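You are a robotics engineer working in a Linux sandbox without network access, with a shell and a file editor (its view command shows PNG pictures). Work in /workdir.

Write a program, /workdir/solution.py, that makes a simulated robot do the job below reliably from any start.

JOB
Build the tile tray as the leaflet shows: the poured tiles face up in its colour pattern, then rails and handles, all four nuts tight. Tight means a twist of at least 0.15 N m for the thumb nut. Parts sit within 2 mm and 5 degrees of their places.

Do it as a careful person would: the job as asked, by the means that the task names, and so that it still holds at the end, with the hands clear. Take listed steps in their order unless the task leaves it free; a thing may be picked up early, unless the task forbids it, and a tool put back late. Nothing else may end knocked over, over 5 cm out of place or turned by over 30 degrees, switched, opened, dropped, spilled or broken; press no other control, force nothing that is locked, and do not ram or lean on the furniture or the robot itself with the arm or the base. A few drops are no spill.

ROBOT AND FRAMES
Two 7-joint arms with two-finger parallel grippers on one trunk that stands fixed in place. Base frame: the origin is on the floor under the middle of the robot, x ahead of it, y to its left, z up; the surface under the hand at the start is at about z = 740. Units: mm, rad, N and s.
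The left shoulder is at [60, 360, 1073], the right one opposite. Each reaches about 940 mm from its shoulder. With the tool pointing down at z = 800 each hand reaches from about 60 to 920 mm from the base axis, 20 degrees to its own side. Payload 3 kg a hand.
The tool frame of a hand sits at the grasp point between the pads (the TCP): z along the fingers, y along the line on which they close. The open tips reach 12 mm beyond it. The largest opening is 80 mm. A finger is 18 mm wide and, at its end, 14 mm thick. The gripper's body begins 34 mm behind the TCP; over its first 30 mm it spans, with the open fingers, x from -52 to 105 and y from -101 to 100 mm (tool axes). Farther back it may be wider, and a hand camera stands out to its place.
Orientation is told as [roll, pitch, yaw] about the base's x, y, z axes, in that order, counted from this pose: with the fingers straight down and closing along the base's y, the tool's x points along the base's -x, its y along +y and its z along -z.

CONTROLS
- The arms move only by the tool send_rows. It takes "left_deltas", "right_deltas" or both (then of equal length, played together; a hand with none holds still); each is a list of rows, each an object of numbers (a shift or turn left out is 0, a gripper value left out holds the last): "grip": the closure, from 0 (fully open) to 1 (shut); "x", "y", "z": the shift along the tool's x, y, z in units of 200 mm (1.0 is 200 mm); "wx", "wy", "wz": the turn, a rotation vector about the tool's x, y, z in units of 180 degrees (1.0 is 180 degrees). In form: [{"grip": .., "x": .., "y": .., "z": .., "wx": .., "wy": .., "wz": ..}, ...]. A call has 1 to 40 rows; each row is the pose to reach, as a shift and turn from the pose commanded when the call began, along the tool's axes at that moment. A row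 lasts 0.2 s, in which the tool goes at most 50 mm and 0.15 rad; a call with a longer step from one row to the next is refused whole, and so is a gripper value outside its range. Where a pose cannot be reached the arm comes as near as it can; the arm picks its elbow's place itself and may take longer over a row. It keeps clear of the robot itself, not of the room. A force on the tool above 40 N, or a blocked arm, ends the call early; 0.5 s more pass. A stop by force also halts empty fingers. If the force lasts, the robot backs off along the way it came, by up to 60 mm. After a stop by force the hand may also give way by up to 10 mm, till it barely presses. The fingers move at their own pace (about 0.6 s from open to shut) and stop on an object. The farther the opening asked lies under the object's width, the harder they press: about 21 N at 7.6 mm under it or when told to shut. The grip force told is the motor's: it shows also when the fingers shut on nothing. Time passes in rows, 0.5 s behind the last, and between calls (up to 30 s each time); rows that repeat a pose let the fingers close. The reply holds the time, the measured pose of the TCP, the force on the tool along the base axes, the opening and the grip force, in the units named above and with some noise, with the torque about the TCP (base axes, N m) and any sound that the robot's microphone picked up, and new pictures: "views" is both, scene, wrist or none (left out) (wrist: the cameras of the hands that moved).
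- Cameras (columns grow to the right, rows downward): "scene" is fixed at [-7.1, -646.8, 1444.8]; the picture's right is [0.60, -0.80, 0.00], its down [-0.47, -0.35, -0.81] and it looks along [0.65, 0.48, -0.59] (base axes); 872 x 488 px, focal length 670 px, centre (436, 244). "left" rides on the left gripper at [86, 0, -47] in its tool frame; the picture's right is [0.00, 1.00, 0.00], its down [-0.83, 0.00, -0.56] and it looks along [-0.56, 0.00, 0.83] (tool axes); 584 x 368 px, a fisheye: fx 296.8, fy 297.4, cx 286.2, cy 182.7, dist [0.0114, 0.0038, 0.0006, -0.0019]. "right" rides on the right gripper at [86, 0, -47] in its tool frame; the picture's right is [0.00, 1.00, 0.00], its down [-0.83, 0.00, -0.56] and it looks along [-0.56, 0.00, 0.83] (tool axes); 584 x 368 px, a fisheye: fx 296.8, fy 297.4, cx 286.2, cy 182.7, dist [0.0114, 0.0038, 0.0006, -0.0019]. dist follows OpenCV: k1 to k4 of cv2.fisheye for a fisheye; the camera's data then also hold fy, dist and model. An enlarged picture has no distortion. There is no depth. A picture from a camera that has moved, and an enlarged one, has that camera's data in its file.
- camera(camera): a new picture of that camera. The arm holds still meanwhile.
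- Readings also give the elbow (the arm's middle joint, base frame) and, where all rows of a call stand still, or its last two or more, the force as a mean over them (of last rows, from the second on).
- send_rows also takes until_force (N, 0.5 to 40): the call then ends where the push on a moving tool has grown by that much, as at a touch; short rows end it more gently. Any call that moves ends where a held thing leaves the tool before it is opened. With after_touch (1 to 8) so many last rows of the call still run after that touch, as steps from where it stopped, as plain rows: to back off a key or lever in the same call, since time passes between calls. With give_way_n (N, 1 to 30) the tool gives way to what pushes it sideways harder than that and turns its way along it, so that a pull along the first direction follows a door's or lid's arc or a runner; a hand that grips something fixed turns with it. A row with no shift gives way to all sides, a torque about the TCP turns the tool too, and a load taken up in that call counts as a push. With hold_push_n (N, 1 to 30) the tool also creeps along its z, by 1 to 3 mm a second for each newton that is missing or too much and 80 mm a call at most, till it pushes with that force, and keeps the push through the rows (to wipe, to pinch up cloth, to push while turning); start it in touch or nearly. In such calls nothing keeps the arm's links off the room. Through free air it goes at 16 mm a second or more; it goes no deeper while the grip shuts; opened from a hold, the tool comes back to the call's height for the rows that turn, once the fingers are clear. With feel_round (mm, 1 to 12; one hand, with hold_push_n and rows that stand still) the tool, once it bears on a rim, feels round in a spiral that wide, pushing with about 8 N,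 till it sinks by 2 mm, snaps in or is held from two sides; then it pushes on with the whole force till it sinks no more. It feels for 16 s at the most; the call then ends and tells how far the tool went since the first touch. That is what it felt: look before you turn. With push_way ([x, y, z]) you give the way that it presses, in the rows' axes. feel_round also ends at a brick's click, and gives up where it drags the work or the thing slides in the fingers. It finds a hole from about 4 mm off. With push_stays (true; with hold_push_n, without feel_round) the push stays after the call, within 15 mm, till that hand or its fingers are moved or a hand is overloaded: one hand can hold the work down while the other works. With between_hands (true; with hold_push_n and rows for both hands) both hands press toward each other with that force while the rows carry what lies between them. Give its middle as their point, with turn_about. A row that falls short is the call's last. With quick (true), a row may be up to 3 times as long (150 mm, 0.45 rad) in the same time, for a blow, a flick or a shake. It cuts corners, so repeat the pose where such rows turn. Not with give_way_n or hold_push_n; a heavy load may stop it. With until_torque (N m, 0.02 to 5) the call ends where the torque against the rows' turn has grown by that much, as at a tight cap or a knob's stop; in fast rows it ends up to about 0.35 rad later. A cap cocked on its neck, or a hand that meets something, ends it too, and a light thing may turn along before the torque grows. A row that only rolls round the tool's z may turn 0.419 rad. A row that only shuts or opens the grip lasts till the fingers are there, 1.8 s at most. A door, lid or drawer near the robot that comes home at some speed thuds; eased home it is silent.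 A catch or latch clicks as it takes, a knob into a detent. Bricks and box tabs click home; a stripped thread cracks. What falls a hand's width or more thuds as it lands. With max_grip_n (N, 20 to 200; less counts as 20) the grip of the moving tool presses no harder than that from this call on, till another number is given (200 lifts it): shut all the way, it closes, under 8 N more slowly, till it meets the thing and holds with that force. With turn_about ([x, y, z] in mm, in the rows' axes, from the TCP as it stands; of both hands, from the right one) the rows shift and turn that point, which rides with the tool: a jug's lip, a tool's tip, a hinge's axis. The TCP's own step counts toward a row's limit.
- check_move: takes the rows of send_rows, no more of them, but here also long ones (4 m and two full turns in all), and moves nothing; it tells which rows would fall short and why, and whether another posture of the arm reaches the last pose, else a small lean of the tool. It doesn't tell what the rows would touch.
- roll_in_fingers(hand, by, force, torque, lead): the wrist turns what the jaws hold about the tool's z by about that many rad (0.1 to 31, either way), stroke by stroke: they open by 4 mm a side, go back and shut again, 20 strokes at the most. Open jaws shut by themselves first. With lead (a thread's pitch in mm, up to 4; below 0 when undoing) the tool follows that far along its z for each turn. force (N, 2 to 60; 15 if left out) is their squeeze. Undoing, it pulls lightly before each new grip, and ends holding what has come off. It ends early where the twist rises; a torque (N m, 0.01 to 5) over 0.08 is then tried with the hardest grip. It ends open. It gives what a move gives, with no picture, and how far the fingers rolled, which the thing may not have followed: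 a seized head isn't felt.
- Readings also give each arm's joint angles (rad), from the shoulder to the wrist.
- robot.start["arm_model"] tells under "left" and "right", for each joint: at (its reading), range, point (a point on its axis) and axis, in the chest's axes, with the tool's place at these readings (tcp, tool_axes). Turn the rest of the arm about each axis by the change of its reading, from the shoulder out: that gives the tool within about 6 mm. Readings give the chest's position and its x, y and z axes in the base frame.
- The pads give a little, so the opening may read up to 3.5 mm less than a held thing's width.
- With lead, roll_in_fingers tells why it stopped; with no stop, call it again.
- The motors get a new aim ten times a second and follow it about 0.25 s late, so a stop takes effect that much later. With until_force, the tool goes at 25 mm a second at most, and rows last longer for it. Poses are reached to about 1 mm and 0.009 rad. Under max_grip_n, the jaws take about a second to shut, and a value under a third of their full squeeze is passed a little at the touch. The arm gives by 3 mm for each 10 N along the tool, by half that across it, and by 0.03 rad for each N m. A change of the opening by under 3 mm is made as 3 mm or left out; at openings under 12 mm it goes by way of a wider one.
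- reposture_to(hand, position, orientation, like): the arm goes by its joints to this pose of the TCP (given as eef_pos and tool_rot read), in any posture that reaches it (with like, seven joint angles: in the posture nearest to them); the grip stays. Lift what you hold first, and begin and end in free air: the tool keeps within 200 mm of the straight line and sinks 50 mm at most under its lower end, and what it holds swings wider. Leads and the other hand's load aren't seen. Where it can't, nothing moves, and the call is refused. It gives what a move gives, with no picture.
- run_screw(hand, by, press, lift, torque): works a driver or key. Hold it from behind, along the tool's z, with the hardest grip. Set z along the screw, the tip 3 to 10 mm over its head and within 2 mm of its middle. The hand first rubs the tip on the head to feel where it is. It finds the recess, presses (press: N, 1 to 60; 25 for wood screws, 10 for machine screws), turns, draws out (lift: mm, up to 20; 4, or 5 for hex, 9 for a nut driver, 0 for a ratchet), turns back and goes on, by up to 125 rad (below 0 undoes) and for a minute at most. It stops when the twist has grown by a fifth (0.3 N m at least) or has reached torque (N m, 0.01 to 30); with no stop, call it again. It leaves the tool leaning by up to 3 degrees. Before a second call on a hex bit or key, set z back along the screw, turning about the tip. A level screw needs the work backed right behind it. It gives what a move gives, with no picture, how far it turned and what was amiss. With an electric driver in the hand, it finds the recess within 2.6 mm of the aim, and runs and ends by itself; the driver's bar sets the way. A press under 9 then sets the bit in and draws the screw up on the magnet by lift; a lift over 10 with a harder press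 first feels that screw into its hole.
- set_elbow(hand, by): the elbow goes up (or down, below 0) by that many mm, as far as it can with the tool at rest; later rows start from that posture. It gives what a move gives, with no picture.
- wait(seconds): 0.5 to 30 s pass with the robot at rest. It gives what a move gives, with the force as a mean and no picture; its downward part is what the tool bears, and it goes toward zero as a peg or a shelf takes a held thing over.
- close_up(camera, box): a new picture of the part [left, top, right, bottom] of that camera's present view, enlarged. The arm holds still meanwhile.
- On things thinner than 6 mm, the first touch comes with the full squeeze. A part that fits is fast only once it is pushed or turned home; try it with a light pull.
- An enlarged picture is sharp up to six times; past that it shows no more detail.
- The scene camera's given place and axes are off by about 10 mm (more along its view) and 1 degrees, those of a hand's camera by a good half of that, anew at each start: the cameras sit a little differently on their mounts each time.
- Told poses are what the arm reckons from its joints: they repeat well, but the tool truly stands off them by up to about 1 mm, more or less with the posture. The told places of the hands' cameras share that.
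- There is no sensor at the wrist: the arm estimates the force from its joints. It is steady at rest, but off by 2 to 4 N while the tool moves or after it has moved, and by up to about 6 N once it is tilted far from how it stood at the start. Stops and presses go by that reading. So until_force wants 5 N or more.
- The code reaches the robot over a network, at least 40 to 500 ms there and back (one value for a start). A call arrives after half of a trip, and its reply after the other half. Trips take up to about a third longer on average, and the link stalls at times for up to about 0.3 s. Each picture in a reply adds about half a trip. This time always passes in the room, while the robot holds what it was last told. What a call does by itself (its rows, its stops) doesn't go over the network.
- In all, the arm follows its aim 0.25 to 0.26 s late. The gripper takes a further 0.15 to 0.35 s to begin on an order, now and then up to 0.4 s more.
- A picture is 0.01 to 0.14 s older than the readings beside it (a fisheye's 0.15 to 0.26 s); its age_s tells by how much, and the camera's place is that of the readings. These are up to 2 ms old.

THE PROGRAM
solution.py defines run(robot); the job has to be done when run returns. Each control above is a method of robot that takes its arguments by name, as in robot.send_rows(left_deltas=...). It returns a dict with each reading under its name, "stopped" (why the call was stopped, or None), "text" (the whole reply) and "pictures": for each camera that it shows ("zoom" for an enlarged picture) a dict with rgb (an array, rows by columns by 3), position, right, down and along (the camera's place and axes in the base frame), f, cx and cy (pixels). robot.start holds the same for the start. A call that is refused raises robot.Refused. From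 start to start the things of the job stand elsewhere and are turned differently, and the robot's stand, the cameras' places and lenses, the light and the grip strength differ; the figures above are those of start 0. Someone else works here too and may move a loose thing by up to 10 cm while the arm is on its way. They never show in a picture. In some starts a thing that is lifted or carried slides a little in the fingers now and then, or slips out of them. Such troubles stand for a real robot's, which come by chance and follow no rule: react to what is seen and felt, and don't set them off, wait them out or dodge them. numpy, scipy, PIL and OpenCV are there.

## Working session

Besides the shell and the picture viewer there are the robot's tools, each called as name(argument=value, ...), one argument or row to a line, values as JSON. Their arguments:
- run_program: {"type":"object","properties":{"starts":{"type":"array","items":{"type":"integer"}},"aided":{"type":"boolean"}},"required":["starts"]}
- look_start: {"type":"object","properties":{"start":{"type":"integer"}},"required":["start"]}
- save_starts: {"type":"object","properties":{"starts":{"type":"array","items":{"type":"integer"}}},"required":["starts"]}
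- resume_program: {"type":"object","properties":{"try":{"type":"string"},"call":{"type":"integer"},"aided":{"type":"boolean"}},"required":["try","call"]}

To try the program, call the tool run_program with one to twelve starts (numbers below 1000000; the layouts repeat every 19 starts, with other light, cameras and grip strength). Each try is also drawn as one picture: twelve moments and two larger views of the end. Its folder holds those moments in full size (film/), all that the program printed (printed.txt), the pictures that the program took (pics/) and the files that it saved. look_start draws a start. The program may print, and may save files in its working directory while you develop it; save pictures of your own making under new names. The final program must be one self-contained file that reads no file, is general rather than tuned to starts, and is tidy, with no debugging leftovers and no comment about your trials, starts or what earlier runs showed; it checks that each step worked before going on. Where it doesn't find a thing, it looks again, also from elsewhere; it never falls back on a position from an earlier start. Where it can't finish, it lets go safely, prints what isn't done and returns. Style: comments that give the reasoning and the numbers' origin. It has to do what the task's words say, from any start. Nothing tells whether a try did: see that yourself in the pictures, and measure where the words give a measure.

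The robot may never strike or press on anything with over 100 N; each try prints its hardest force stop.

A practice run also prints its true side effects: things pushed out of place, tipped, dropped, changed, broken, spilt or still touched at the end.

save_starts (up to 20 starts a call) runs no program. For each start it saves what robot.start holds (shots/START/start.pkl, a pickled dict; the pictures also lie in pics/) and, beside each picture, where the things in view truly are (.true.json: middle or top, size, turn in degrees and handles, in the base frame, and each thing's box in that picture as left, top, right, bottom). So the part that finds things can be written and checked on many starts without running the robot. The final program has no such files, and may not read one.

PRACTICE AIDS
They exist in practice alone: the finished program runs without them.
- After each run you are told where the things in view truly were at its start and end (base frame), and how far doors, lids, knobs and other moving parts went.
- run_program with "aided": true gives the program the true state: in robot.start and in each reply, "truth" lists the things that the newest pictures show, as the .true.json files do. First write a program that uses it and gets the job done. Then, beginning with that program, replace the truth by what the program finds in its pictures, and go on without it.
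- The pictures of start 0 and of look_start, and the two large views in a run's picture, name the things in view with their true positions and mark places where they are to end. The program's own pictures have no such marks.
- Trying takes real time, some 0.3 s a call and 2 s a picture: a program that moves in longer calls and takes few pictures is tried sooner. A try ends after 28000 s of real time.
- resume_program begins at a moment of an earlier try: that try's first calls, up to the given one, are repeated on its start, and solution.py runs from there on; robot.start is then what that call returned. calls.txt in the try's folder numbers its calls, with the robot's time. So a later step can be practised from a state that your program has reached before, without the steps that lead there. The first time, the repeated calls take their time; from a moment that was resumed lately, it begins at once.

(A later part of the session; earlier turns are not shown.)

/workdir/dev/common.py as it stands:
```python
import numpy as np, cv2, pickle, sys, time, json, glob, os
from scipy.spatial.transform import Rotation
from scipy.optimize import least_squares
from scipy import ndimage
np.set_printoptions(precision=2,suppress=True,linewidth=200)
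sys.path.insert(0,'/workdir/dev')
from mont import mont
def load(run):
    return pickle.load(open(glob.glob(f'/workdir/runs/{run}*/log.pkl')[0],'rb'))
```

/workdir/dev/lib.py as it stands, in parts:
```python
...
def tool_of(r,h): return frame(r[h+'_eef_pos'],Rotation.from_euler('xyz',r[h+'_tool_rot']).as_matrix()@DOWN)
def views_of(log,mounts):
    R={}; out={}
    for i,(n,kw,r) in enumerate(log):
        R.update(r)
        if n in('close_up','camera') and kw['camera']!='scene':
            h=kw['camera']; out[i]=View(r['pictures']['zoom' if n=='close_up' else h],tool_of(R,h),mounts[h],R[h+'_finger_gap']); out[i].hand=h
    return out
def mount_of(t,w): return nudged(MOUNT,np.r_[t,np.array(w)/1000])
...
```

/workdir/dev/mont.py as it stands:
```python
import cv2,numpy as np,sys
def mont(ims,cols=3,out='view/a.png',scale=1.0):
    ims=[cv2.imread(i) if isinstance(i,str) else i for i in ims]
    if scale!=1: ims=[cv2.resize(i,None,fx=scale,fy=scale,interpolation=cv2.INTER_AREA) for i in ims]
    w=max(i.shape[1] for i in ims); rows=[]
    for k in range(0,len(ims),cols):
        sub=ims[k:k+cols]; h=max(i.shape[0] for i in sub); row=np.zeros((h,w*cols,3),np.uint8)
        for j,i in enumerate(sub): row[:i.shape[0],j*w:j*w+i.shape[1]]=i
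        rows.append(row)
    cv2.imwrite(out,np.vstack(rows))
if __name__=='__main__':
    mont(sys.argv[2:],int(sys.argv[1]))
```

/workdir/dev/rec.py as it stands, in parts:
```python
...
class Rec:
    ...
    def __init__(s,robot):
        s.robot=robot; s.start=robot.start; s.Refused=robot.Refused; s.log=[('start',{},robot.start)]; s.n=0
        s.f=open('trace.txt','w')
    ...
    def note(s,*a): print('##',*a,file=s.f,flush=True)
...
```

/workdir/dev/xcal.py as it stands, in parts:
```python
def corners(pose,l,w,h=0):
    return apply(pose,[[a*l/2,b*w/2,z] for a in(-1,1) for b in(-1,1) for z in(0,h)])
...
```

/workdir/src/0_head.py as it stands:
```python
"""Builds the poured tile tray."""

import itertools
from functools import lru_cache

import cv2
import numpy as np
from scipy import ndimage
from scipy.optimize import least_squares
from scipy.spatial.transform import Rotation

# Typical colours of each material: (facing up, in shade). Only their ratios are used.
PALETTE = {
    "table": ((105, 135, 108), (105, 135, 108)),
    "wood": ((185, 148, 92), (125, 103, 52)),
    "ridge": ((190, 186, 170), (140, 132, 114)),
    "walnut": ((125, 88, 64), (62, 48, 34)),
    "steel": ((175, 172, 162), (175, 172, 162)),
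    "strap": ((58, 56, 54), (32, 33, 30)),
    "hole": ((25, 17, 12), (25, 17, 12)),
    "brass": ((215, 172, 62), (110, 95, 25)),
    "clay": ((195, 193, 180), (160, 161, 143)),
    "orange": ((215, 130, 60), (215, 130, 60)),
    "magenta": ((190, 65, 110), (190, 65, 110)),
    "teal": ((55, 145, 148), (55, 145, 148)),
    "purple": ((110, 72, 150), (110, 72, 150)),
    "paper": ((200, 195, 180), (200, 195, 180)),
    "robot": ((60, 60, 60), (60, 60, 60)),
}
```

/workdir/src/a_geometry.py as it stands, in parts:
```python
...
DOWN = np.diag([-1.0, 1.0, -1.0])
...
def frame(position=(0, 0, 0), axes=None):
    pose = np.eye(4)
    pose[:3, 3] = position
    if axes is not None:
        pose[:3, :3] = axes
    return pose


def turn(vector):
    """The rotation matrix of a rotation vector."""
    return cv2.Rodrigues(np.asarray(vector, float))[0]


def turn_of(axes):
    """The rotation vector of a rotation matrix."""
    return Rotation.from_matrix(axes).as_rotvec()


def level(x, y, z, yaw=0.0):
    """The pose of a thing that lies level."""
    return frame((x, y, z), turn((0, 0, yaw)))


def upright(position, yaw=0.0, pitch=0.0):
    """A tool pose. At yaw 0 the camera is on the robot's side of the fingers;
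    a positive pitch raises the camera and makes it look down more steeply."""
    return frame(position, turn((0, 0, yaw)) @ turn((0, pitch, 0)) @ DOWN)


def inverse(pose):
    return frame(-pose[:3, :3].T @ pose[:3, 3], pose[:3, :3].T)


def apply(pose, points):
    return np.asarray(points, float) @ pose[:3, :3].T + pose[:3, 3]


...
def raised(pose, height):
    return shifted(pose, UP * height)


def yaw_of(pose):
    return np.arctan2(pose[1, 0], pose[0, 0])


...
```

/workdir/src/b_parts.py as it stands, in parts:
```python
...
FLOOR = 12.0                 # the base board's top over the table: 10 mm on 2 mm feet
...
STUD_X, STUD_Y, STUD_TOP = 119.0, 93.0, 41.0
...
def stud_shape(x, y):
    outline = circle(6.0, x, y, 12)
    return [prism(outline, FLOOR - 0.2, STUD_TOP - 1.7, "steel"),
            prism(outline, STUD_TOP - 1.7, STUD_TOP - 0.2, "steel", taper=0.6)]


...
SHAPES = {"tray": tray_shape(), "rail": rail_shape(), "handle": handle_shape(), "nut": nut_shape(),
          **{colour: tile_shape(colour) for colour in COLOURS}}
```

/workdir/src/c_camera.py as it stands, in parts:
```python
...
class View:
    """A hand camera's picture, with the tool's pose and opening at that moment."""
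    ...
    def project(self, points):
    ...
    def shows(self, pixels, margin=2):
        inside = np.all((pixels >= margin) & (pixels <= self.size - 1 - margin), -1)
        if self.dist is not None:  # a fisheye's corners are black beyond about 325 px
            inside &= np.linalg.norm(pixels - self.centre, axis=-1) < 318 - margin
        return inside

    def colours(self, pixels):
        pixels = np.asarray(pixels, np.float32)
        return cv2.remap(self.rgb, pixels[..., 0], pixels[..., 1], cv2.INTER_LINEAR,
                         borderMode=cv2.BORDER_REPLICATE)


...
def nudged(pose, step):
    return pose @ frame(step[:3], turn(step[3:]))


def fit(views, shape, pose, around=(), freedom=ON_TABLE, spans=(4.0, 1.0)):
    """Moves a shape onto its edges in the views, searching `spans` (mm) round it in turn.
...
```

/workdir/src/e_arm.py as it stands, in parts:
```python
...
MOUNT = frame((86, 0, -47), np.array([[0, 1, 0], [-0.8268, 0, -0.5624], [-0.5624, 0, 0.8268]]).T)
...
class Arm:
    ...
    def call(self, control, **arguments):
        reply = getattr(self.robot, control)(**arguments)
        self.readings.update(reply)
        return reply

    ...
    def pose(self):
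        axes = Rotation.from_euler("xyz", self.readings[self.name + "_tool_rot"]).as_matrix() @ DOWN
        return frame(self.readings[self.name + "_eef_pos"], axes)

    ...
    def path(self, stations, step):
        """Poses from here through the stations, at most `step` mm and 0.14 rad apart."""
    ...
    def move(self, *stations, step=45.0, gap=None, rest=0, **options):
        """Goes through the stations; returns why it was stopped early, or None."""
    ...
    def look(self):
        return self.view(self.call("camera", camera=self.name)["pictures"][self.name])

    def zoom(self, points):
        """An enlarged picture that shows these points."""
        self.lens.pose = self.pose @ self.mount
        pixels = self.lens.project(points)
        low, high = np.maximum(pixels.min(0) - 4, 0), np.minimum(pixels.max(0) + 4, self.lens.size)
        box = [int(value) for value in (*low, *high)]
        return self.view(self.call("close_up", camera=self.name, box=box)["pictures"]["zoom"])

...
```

View /workdir/view/a.png

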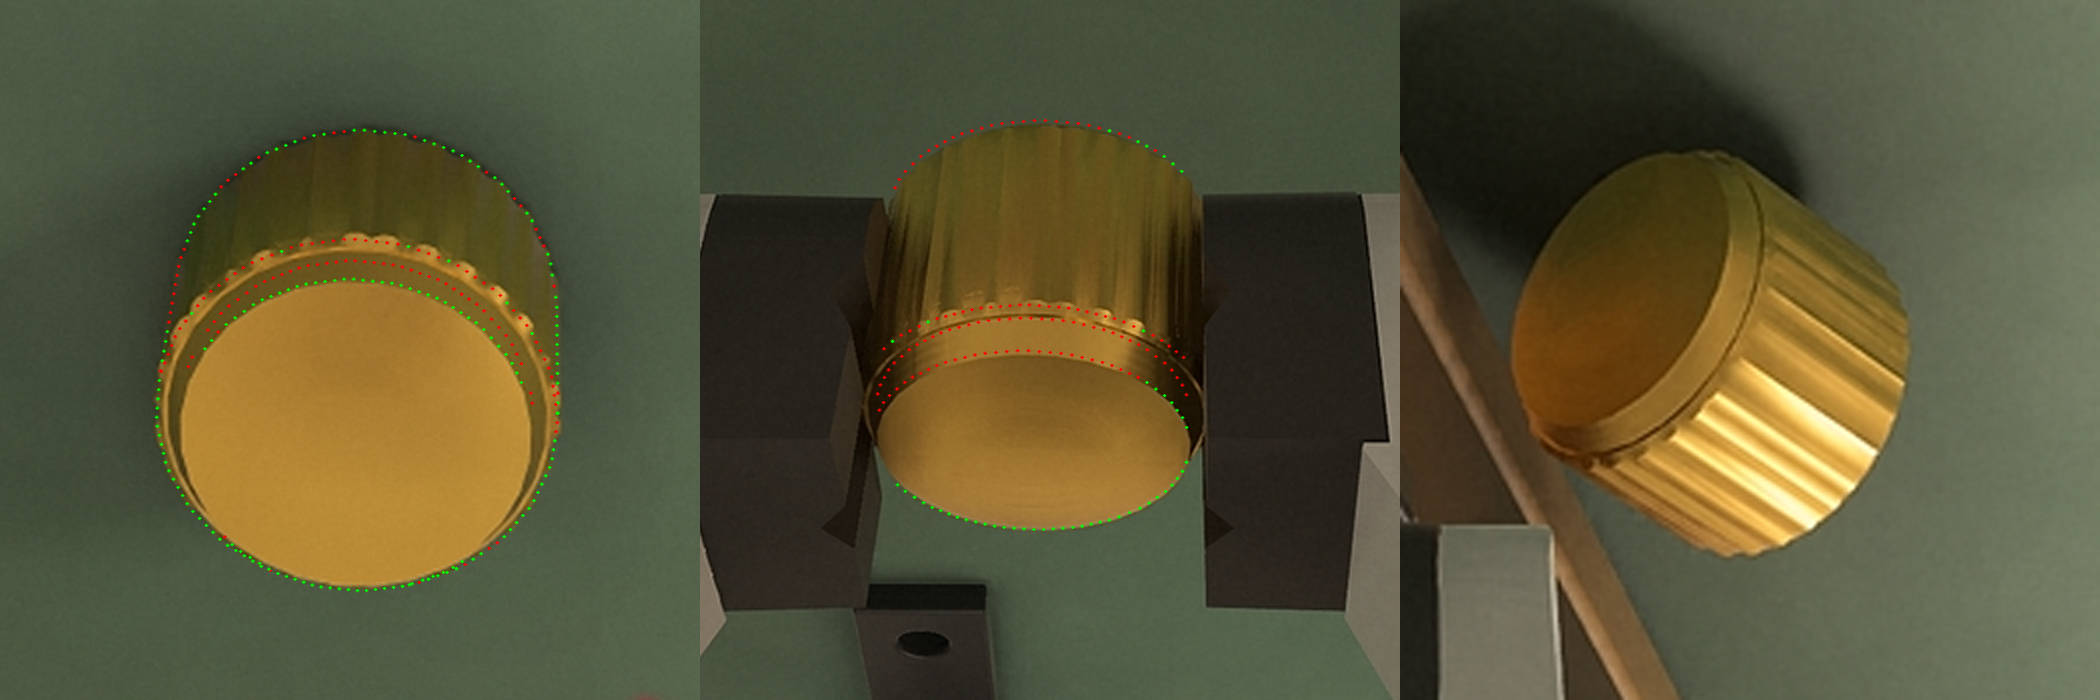

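```bash
cd /workdir && python3 - <<'E'
s=open('dev/rec.py').read()
s=s.replace("s.robot=robot; s.start=robot.start;","""s.robot=robot; s.start=dict(robot.start)
        if 'arm_model' not in s.start:
            s.start.update(robot.wait(seconds=0.5))
            s.start['pictures']={h:robot.camera(camera=h)['pictures'][h] for h in('left','right')}
        """).replace("        \n","").replace("         s.Refused","        s.Refused").replace("('start',{},robot.start)","('start',{},s.start)")
open('dev/rec.py','w').write(s)
E
sed -n 1,14p dev/rec.py
cat > dev/x7.py <<'E'
def err(rec,arm,tag):
    rec.note(tag,arm.pose[:3,3]-arm.aim[:3,3],turn_of(arm.pose[:3,:3]@arm.aim[:3,:3].T)*1000)
def show(e): return e[:3,3],turn_of(e[:3,:3])*1000
def go(rec):
    R=dict(rec.start); L=Arm(rec,R,'left'); A=Arm(rec,R,'right')
    A.mount=nudged(MOUNT,np.array([8.81,-1.12,-10.73,1.71e-3,-5.79e-3,6.73e-3]))
    T=level(551.4,17.86,740.15,np.radians(-92.93))
    built=[('rail',level(0,s*STUD_Y,FLOOR)) for s in(1,-1)]+[('handle',level(STUD_X,0,FLOOR+16,np.pi/2))]
    rest=lambda:[(SHAPES[k],T@s) for k,s in built]
    held=frame((-0.64,0,14.2),DOWN)
    v=A.zoom(corners(A.pose@held,50,50,16))
    p,s=fit([v],SHAPES['nut'],A.pose@held,freedom=np.array([3,3,0,0,0,0]),spans=(2,1)); held=inverse(A.pose)@p; rec.note('held',s,held[:3,3])
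    def goal_at(yaw): return upright(apply(T,(STUD_X,-STUD_Y,STUD_TOP)),yaw)@inverse(frame(held[:3,3]))
    yaw=1.0
    A.move(raised(A.aim,30),raised(goal_at(yaw),40),raised(goal_at(yaw),9),rest=1)
    for k in range(2):
        v=A.zoom(corners(A.pose@frame((0,0,25)),90,90))
        T,s2=fit([v],SHAPES['tray'],T,around=[(SHAPES['nut'],A.pose@held)]+rest(),spans=(2,1)); rec.note('tray',s2,T[:3,3],np.degrees(yaw_of(T)),apply(T,(STUD_X,-STUD_Y,STUD_TOP)))
        st,s3=fit([v],stud_shape(0,0),T@frame((STUD_X,-STUD_Y,0)),around=[(SHAPES['nut'],A.pose@held)]+rest(),freedom=np.array([3,3,0,0,0,0]),spans=(2,1)); rec.note('stud',s3,st[:3,3])
        A.move(raised(goal_at(yaw),7-4*k),step=5,rest=1); err(rec,A,'above')
    goal=goal_at(yaw)
    A.move(raised(goal,-8),step=1,until_force=5); rec.note('touch',A.pose[:3,3]-goal[:3,3]); A.zoom(corners(A.pose@frame((0,0,15)),70,70))
    for k in range(3):
        A.move(A.aim@frame(axes=turn((0,0,1.0))),hold_push_n=6,rest=2); A.aim=A.pose
        rec.note('turned',A.pose[:3,3]-goal[:3,3],R['right_ft_force'],R['right_wrist_torque']); A.zoom(corners(A.pose@frame((0,0,15)),70,70))
    for k in range(4):
        r=A.call('roll_in_fingers',hand='right',by=(6 if k==0 else 25),torque=0.25,lead=1.0); A.aim=A.pose
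        rec.note('rolled',A.pose[:3,3]-goal[:3,3],{k:v for k,v in r.items() if not k.startswith(('left','right','chest','text','pictures'))})
        A.zoom(corners(A.pose@frame((0,0,15)),70,70))
        if r['stopped']: break
    A.move(raised(A.aim,60),rest=1); A.look()
    A.move(upright((450,-420,1050)))
E
cat src/0_head.py src/a_geometry.py src/b_parts.py src/c_camera.py src/e_arm.py dev/rec.py dev/xcal.py dev/x7.py > solution.py && python3 -c "import solution"; sed -n 53,57p runs/010_start32/calls.txt
```

```text
import time as _time, pickle as _pickle
np.set_printoptions(precision=2,suppress=True,linewidth=200)
class Rec:
    """logs all calls"""
    def __init__(s,robot):
        s.robot=robot; s.start=dict(robot.start)
        if 'arm_model' not in s.start:
            s.start.update(robot.wait(seconds=0.5))
            s.start['pictures']={h:robot.camera(camera=h)['pictures'][h] for h in('left','right')}
        s.Refused=robot.Refused; s.log=[('start',{},s.start)]; s.n=0
        s.f=open('trace.txt','w')
    def __getattr__(s,name):
        def call(**kw):
53 68.2 s send_rows
54 70.0 s send_rows
55 70.1 s close_up
56 72.4 s send_rows
57 72.5 s close_up
```

resume_program(
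  try="010_start32",
  call=54,
)

```text
start 32: the program crashed; ended at 70 s after 0 calls; force stops 0; side effects: tr nut0 is still touched; picture: runs/011_start32/film.png
truly, at the start (base frame, mm): tray base middle [552.0, 18.0, 760.0], turned -92.0 degrees; poured tile middle [527.0, 243.0, 744.0], turned -2.0 degrees; poured tile middle [386.0, 541.0, 744.0], turned -159.0 degrees; poured tile middle [417.0, 282.0, 744.0], turned 81.0 degrees; poured tile middle [604.0, 273.0, 744.0], turned -115.0 degrees; poured tile middle [536.0, 448.0, 744.0], turned -158.0 degrees; poured tile middle [373.0, 446.0, 744.0], turned -79.0 degrees; poured tile middle [387.0, 46.0, 744.0], turned 57.0 degrees; poured tile middle [596.0, 359.0, 744.0], turned 164.0 degrees; poured tile middle [652.0, 516.0, 744.0], turned 179.0 degrees; poured tile middle [381.0, 186.0, 744.0], turned 177.0 degrees; poured tile middle [441.0, 436.0, 744.0], turned 88.0 degrees; poured tile middle [814.0, 379.0, 744.0], turned 124.0 degrees; side rail middle [606.0, -410.0, 748.0], turned 162.0 degrees; tray handle middle [518.0, -262.0, 758.0], turned -81.0 degrees; side rail middle [487.0, -212.0, 748.0], turned 0.0 degrees
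truly, at the end (base frame, mm): tray base middle [551.0, 18.0, 760.0], turned -93.0 degrees; poured tile middle [527.0, 243.0, 744.0], turned -2.0 degrees; poured tile middle [386.0, 541.0, 744.0], turned -159.0 degrees; poured tile middle [417.0, 282.0, 744.0], turned 81.0 degrees; poured tile middle [604.0, 273.0, 744.0], turned -115.0 degrees; poured tile middle [536.0, 448.0, 744.0], turned -158.0 degrees; poured tile middle [373.0, 446.0, 744.0], turned -79.0 degrees; poured tile middle [387.0, 46.0, 744.0], turned 57.0 degrees; poured tile middle [596.0, 359.0, 744.0], turned 164.0 degrees; poured tile middle [652.0, 516.0, 744.0], turned 179.0 degrees; poured tile middle [381.0, 186.0, 744.0], turned 177.0 degrees; poured tile middle [441.0, 436.0, 744.0], turned 88.0 degrees; poured tile middle [814.0, 379.0, 744.0], turned 124.0 degrees; side rail middle [459.0, 22.0, 760.0], turned 87.0 degrees; tray handle middle [545.0, -101.0, 786.0], turned -92.0 degrees; side rail middle [644.0, 15.0, 760.0], turned -93.0 degrees
Traceback (most recent call last):
  File "solution.py", line 618, in run
    try: go(rec)
         ~~^^^^^
  File "solution.py", line 624, in go
    R=dict(rec.start); L=Arm(rec,R,'left'); A=Arm(rec,R,'right')
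                         ~~~^^^^^^^^^^^^^^
  File "solution.py", line 473, in __init__
    self.lens = View(robot.start["pictures"][name], np.eye(4), MOUNT, OPEN)
                     ~~~~~~~~~~~~~~~~~~~~~~~^^^^^^
KeyError: 'left'
```

```bash
cd /workdir && grep -E "##|TEXT|roll_in|until|push" runs/011*/trace.txt | cut -c1-420
```

```text
(no output)
```

```bash
cd /workdir && sed -i "s/if 'arm_model' not in s.start:/if s.start.get('time_s')!=0:/" dev/rec.py && cat src/0_head.py src/a_geometry.py src/b_parts.py src/c_camera.py src/e_arm.py dev/rec.py dev/xcal.py dev/x7.py > solution.py
```

```text
(no output)
```

resume_program(
  try="010_start32",
  call=54,
)

```text
start 32: the program ran to its end; ended at 250 s after 26 calls; force stops 0; side effects: none; picture: runs/012_start32/film.png
truly, at the start (base frame, mm): tray base middle [552.0, 18.0, 760.0], turned -92.0 degrees; poured tile middle [527.0, 243.0, 744.0], turned -2.0 degrees; poured tile middle [386.0, 541.0, 744.0], turned -159.0 degrees; poured tile middle [417.0, 282.0, 744.0], turned 81.0 degrees; poured tile middle [604.0, 273.0, 744.0], turned -115.0 degrees; poured tile middle [536.0, 448.0, 744.0], turned -158.0 degrees; poured tile middle [373.0, 446.0, 744.0], turned -79.0 degrees; poured tile middle [387.0, 46.0, 744.0], turned 57.0 degrees; poured tile middle [596.0, 359.0, 744.0], turned 164.0 degrees; poured tile middle [652.0, 516.0, 744.0], turned 179.0 degrees; poured tile middle [381.0, 186.0, 744.0], turned 177.0 degrees; poured tile middle [441.0, 436.0, 744.0], turned 88.0 degrees; poured tile middle [814.0, 379.0, 744.0], turned 124.0 degrees; side rail middle [606.0, -410.0, 748.0], turned 162.0 degrees; tray handle middle [518.0, -262.0, 758.0], turned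 -81.0 degrees; side rail middle [487.0, -212.0, 748.0], turned 0.0 degrees
truly, at the end (base frame, mm): tray base middle [549.0, 15.0, 760.0], turned -92.0 degrees; poured tile middle [527.0, 243.0, 744.0], turned -2.0 degrees; poured tile middle [386.0, 541.0, 744.0], turned -159.0 degrees; poured tile middle [417.0, 282.0, 744.0], turned 81.0 degrees; poured tile middle [604.0, 273.0, 744.0], turned -115.0 degrees; poured tile middle [536.0, 448.0, 744.0], turned -158.0 degrees; poured tile middle [373.0, 446.0, 744.0], turned -79.0 degrees; poured tile middle [387.0, 46.0, 744.0], turned 57.0 degrees; poured tile middle [596.0, 359.0, 744.0], turned 164.0 degrees; poured tile middle [652.0, 516.0, 744.0], turned 179.0 degrees; poured tile middle [381.0, 186.0, 744.0], turned 177.0 degrees; poured tile middle [441.0, 436.0, 744.0], turned 88.0 degrees; poured tile middle [814.0, 379.0, 744.0], turned 124.0 degrees; side rail middle [457.0, 17.0, 760.0], turned 88.0 degrees; tray handle middle [546.0, -104.0, 786.0], turned -92.0 degrees; side rail middle [642.0, 12.0, 760.0], turned -92.0 degrees
```

```bash
cd /workdir && grep -E "##|TEXT|roll_in|until|push" runs/012*/trace.txt | cut -c1-420
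```

```text
## held 0.48255813953488375 [-0.95  0.11 14.2 ]
## tray 0.6474694589877836 [551.09  17.74 740.15] -92.90299077866366 [452.19 -96.4  781.15]
## stud 0.7916666666666666 [452.5  -95.9  740.15]
## above [ 0.93 -0.05  0.25] [ 0.  0. -2.]
## tray 0.6101694915254238 [551.35  18.4  740.15] -92.8669967347632 [452.51 -95.8  781.15]
## stud 1.0 [452.13 -96.3  740.15]
## above [ 1.21 -0.15  0.15] [-1.68  1.08 -2.  ]
7 send_rows {'right_deltas': 11, 'until_force': 5} real 2.7 t 79.5 [453.3, -97.0, 792.1] [0.0, 0.0, 0.998] [1.2, -0.3, 0.2] [0.0, 0.08, 0.08] 19.6 40.2 stopped in row 10 (right hand): the force on the tool changed by as much as was asked; the commanded pose now lies on the row's line, as far along as the tool got
    TEXT stopped in row 10 (right hand): the force on the tool changed by as much as was asked; the commanded pose now lies on the row's line, as far along as the tool got
## touch [ 1.21 -0.35 -3.25]
9 send_rows {'right_deltas': 10, 'hold_push_n': 6} real 4.0 t 82.3 [453.2, -96.9, 792.0] [0.002, -0.004, 0.0] [-2.2, -1.5, 6.9] [-0.07, 0.01, -0.03] 19.6 40.0 None
## turned [ 1.11 -0.25 -3.35] [-2.2, -1.5, 6.9] [-0.07, 0.01, -0.03]
11 send_rows {'right_deltas': 10, 'hold_push_n': 6} real 3.9 t 85.1 [453.3, -96.7, 791.8] [0.0, -0.002, -1.003] [-1.1, -2.5, 5.2] [-0.06, 0.09, -0.12] 19.6 39.8 None
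## turned [ 1.21 -0.05 -3.55] [-1.1, -2.5, 5.2] [-0.06, 0.09, -0.12]
13 send_rows {'right_deltas': 40, 'hold_push_n': 6} real 14.2 t 93.8 [453.2, -96.2, 792.2] [0.002, 0.004, -2.004] [2.4, 0.6, 4.9] [-0.12, 0.21, 0.0] 19.6 39.5 None
## turned [ 1.11  0.45 -3.15] [2.4, 0.6, 4.9] [-0.12, 0.21, 0.0]
15 roll_in_fingers {'hand': 'right', 'by': 6, 'torque': 0.25, 'lead': 1.0} real 18.8 t 112.9 [453.2, -97.6, 790.5] [0.002, -0.002, 1.423] [-0.3, 1.6, -1.4] [-0.17, -0.07, -0.03] 31.8 0.2 None
    TEXT fingers rolled: 6.004 | strokes: 3
## rolled [ 1.11 -0.95 -4.85] {'stopped': None, 'time_s': 112.9, 'fingers rolled': 6.004, 'strokes': 3}
17 roll_in_fingers {'hand': 'right', 'by': 25, 'torque': 0.25, 'lead': 1.0} real 54.9 t 175.5 [452.4, -100.2, 787.7] [0.002, -0.005, -1.911] [1.6, 1.6, -1.2] [-0.06, 0.16, -0.19] 31.8 0.1 None
    TEXT fingers rolled: 19.024 | strokes: 7
## rolled [ 0.31 -3.55 -7.65] {'stopped': None, 'time_s': 175.5, 'fingers rolled': 19.024, 'strokes': 7}
19 roll_in_fingers {'hand': 'right', 'by': 25, 'torque': 0.25, 'lead': 1.0} real 67.5 t 245.8 [452.7, -101.7, 784.3] [0.0, -0.002, -0.38] [0.2, -1.2, 1.8] [0.13, 0.08, -0.11] 31.8 0.1 the twist at the wrist rose to the torque asked for
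    TEXT fingers rolled: 14.085 | strokes: 7 | stopped: the twist at the wrist rose to the torque asked for
## rolled [  0.61  -5.05 -11.05] {'stopped': 'the twist at the wrist rose to the torque asked for', 'time_s': 245.8, 'fingers rolled': 14.085, 'strokes': 7}
```

```bash
cd /workdir && python3 - <<'E'
import sys; sys.path.insert(0,'dev')
from common import *
log=load('012')
d={i:list(r['pictures'].values())[0]['rgb'][...,::-1].copy() for i,(n,kw,r) in enumerate(log) if n in('close_up','camera')}
print(list(d))
def lab(i):
    im=d[i].copy(); cv2.putText(im,str(i),(5,25),0,0.8,(255,255,255),2); return im
mont([lab(i) for i in(3,5,8,14,16,18,20,22)],4,scale=0.8)
print(log[19][2]['text'][-700:])
E
```

```text
[1, 3, 5, 8, 10, 12, 14, 16, 18, 20, 22]
0.03, -0.16, 0.14]
left_finger_gap: 80.0
left_grip_force: 0.1
left_joint angles: [-0.051, -0.449, -0.098, 2.585, -0.051, 1.004, -0.112]
left_elbow: [-3.1, 365.0, 1392.9]
right_eef_pos: [452.7, -101.7, 784.3]
right_tool_rot: [0.0, -0.002, -0.38]
right_ft_force: [0.2, -1.2, 1.8]
right_mean force: [0.18, -1.3, 1.88]
right_wrist_torque: [0.13, 0.08, -0.11]
right_finger_gap: 31.8
right_grip_force: 0.1
right_joint angles: [0.768, 0.386, -0.152, 2.471, 0.19, 0.293, 0.824]
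right_elbow: [208.0, -234.0, 1335.0]
chest position: [0.0, 0.0, 1072.9]
chest axes: [[1.0, 0.0, 0.0], [0.0, 1.0, 0.0], [0.0, 0.0, 1.0]]
fingers rolled: 14.085
strokes: 7
stopped: the twist at the wrist rose to the torque asked for
```

View /workdir/view/a.png

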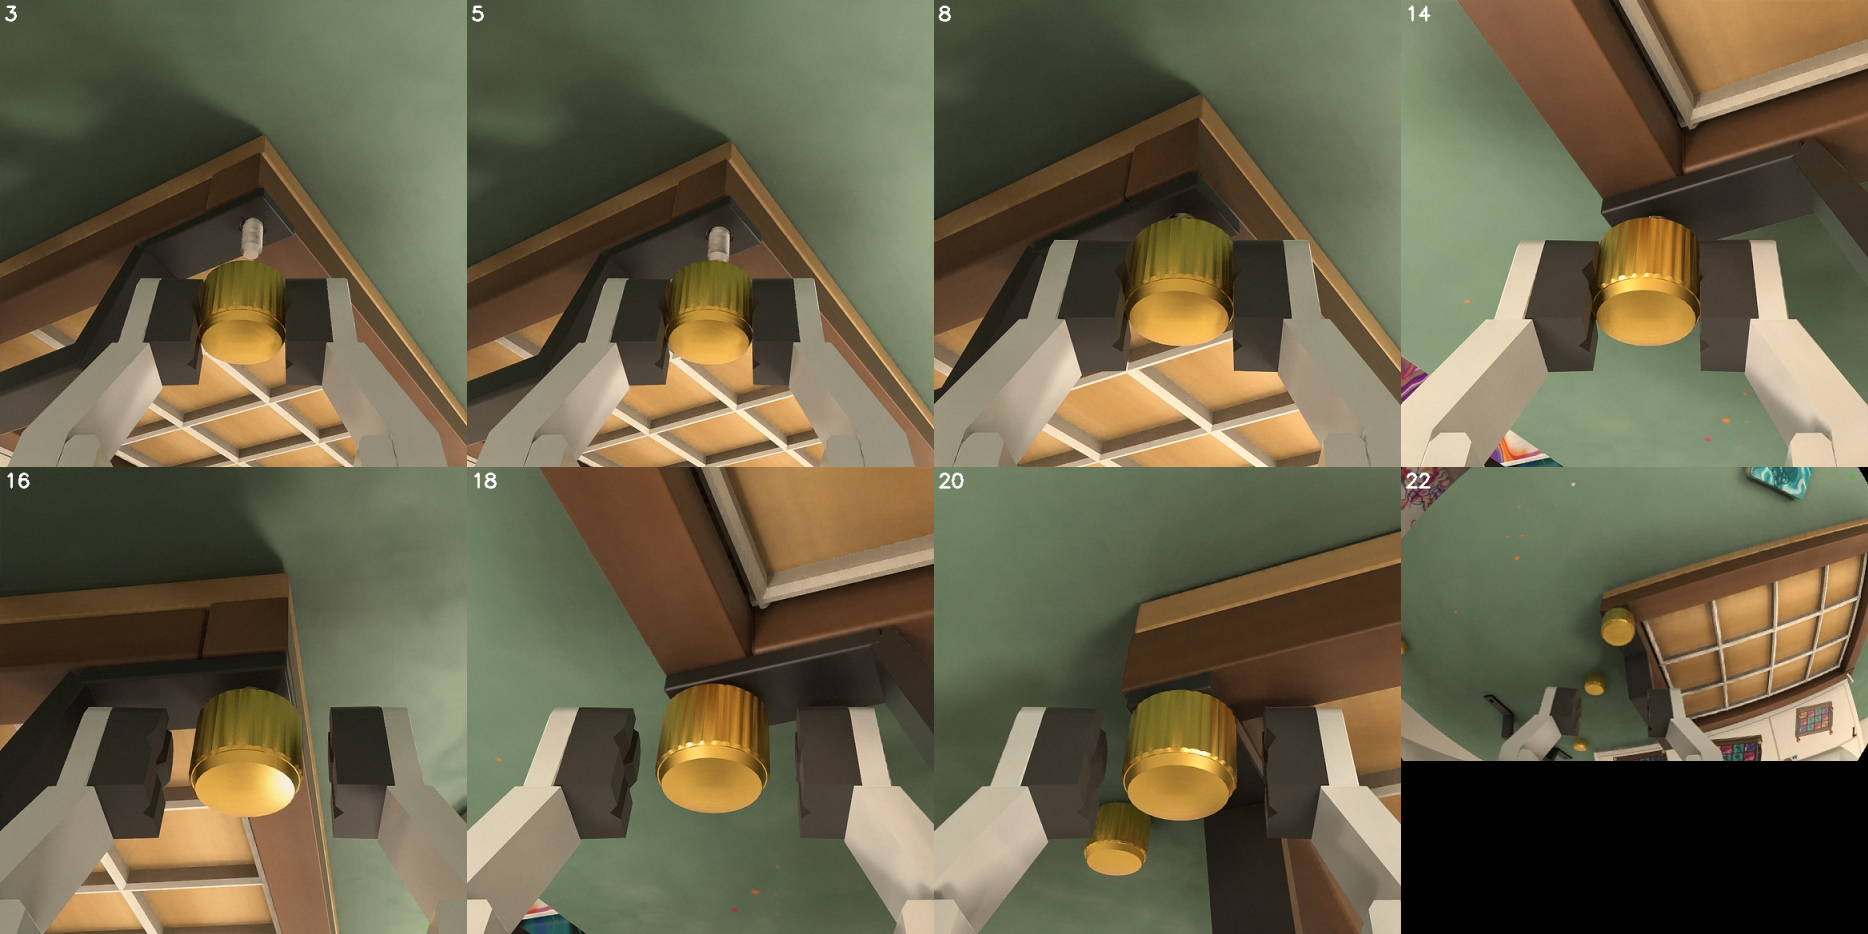

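```bash
cd /workdir && ls runs/012_start32/film runs/010_start32/film && python3 - <<'E'
import sys; sys.path.insert(0,'dev')
from common import *
fs=sorted(glob.glob('runs/010_start32/film/*'))
ims=[cv2.imread(f) for f in [fs[3],fs[5],fs[6],fs[8]]]
print(ims[0].shape)
mont(ims,2)
E
```

```text
runs/010_start32/film:
00_0s.png
01_8s.png
02_23s.png
03_29s.png
04_34s.png
05_47s.png
06_52s.png
07_62s.png
08_68s.png
09_73s.png
10_103s.png
11_107s.png

runs/012_start32/film:
00_68s.png
01_74s.png
02_74s.png
03_80s.png
04_85s.png
05_94s.png
06_94s.png
07_113s.png
08_175s.png
09_246s.png
10_246s.png
11_250s.png
(400, 640, 3)
```

View /workdir/view/a.png

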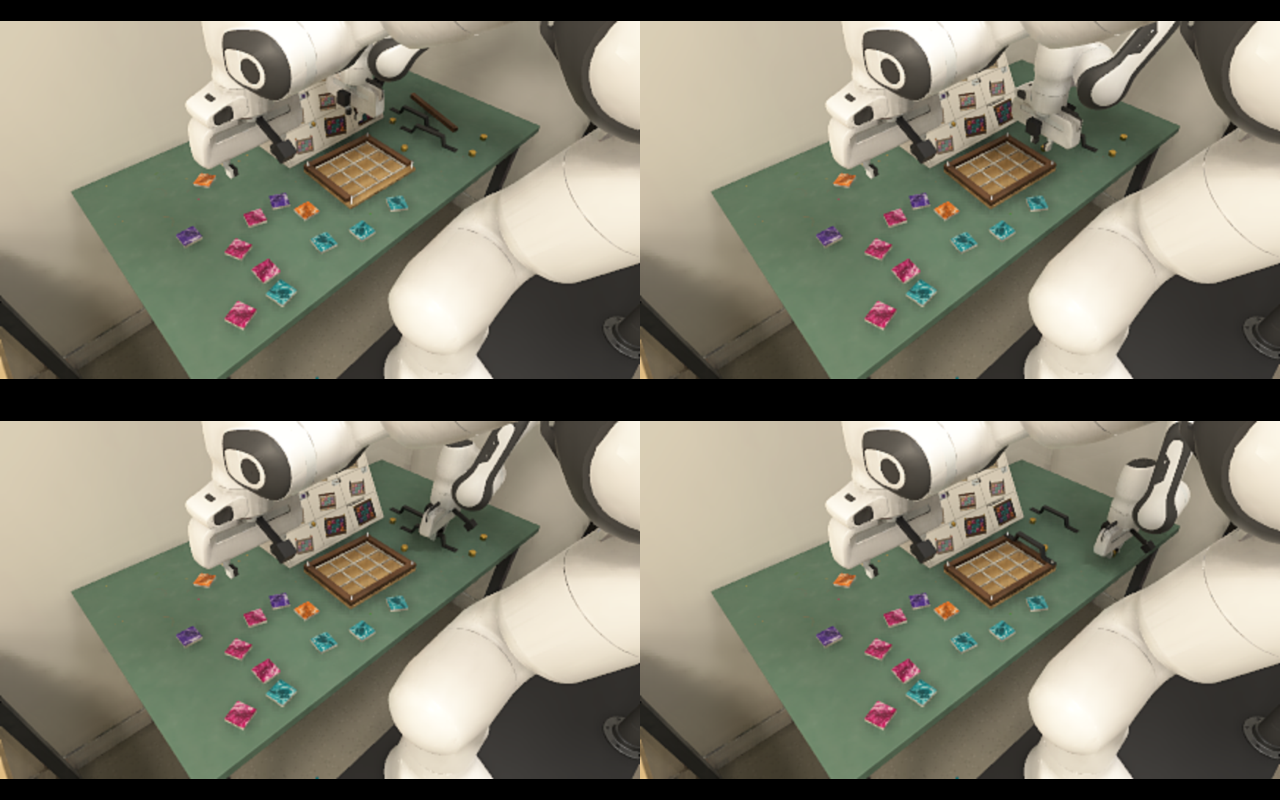

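```bash
cd /workdir && cat > t1.py <<'E'
import sys; sys.path.insert(0,'dev')
from lib import *
def ortho(v,z=740,res=2.5):
    xs=np.arange(1200,250,-res); ys=np.arange(850,-750,-res)
    P=np.stack(np.broadcast_arrays(xs[:,None],ys[None,:],z),-1).astype(float)
    px=v.project(P); ok=v.shows(px)
    im=v.colours(px); im[~ok]=0
    return im[...,::-1]
ims=[]
for s in (97,101):
    log=load(f'007_start{s}')
    for tag,r,pics in log[1:]:
        for h in('left','right'):
            if h in pics: ims.append(ortho(View(pics[h],tool_of(r,h),MOUNT,80)))
mont(ims,3)
E
python3 t1.py
```

```text
(no output)
```

View /workdir/view/a.png

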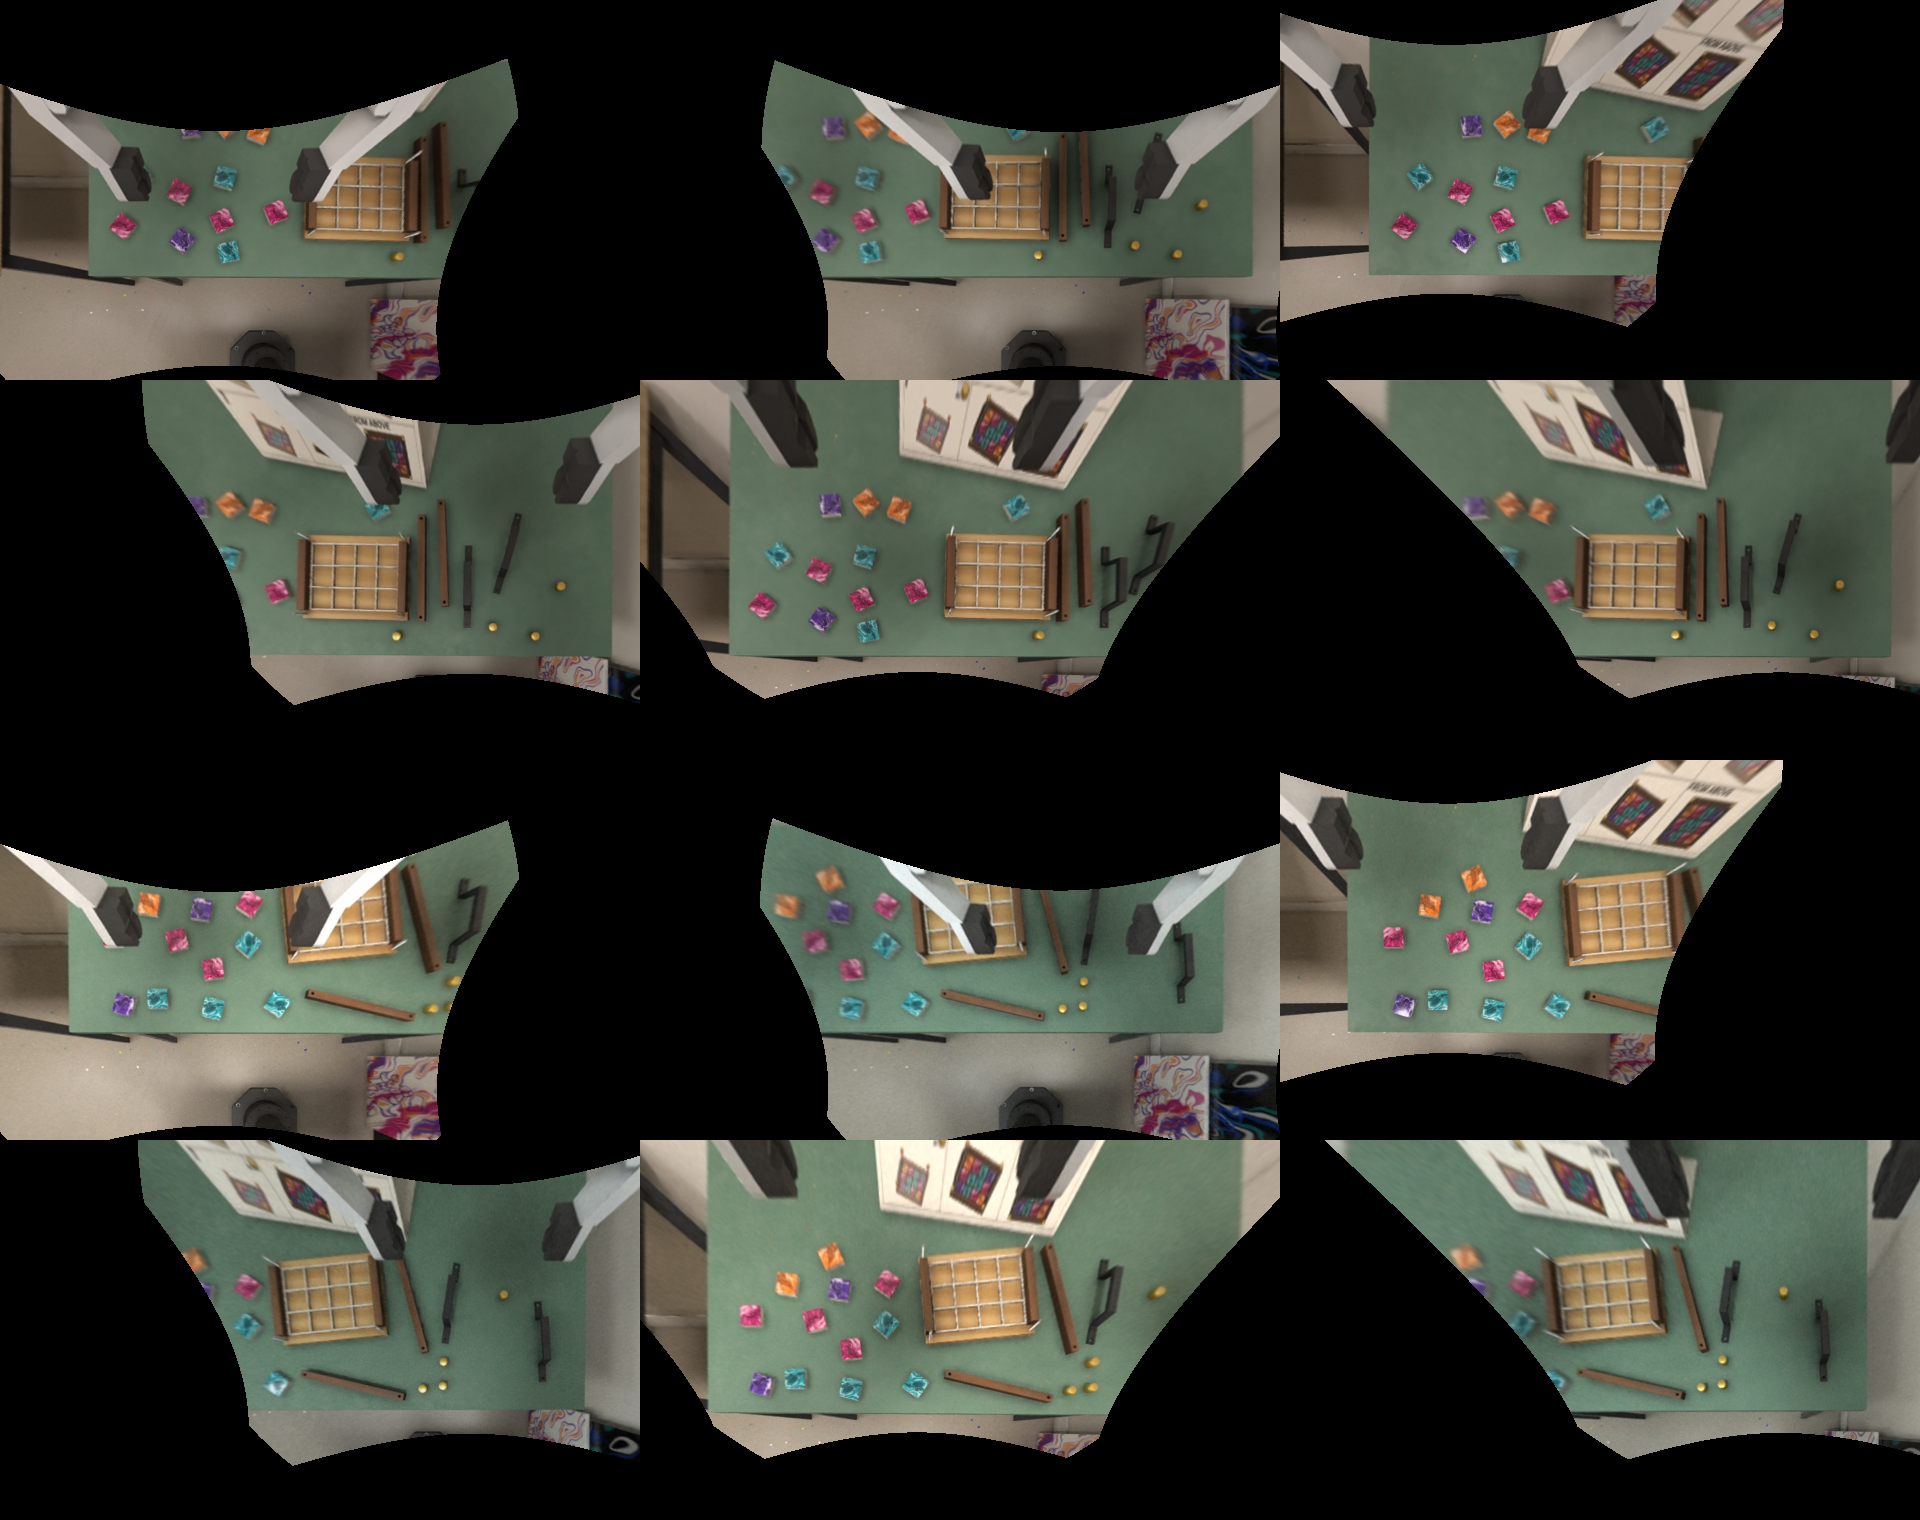

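```bash
cd /workdir && cat > t1.py <<'E'
import sys; sys.path.insert(0,'dev')
from lib import *
log=load('010')
V=views_of(log,{'right':mount_of([8.81,-1.12,-10.73],[1.71,-5.79,6.73]),'left':MOUNT})
v=V[43]
# rectify onto plane x=9 of the tool
k=8
ys=np.arange(-60,60,1/k); zs=np.arange(-45,20,1/k)
P=np.stack(np.broadcast_arrays(9.0,ys[None,:],zs[:,None]),-1)
im=v.colours(v.project(apply(v.tool,P)))[...,::-1].copy()
for y in range(-60,60,10): cv2.line(im,((y+60)*k,0),((y+60)*k,10000),(0,255,255),1); cv2.putText(im,str(y),((y+60)*k+2,12),0,0.4,(0,0,255))
for z in range(-40,20,10): cv2.line(im,(0,(z+45)*k),(10000,(z+45)*k),(0,255,255),1); cv2.putText(im,str(z),(2,(z+45)*k-2),0,0.4,(0,0,255))
print(v.gap)
log=load('007_start97')
tag,r,pics=log[3]
a=cv2.resize(pics['left']['rgb'][::-1,::-1,::-1],None,fx=1.6,fy=1.6,interpolation=cv2.INTER_CUBIC)
b=cv2.resize(pics['right']['rgb'][::-1,::-1,::-1],None,fx=1.6,fy=1.6,interpolation=cv2.INTER_CUBIC)
mont([im,cv2.imread('shots/2/pics/000_scene.png'),a,b],2)
E
python3 t1.py
```

```text
17.2
```

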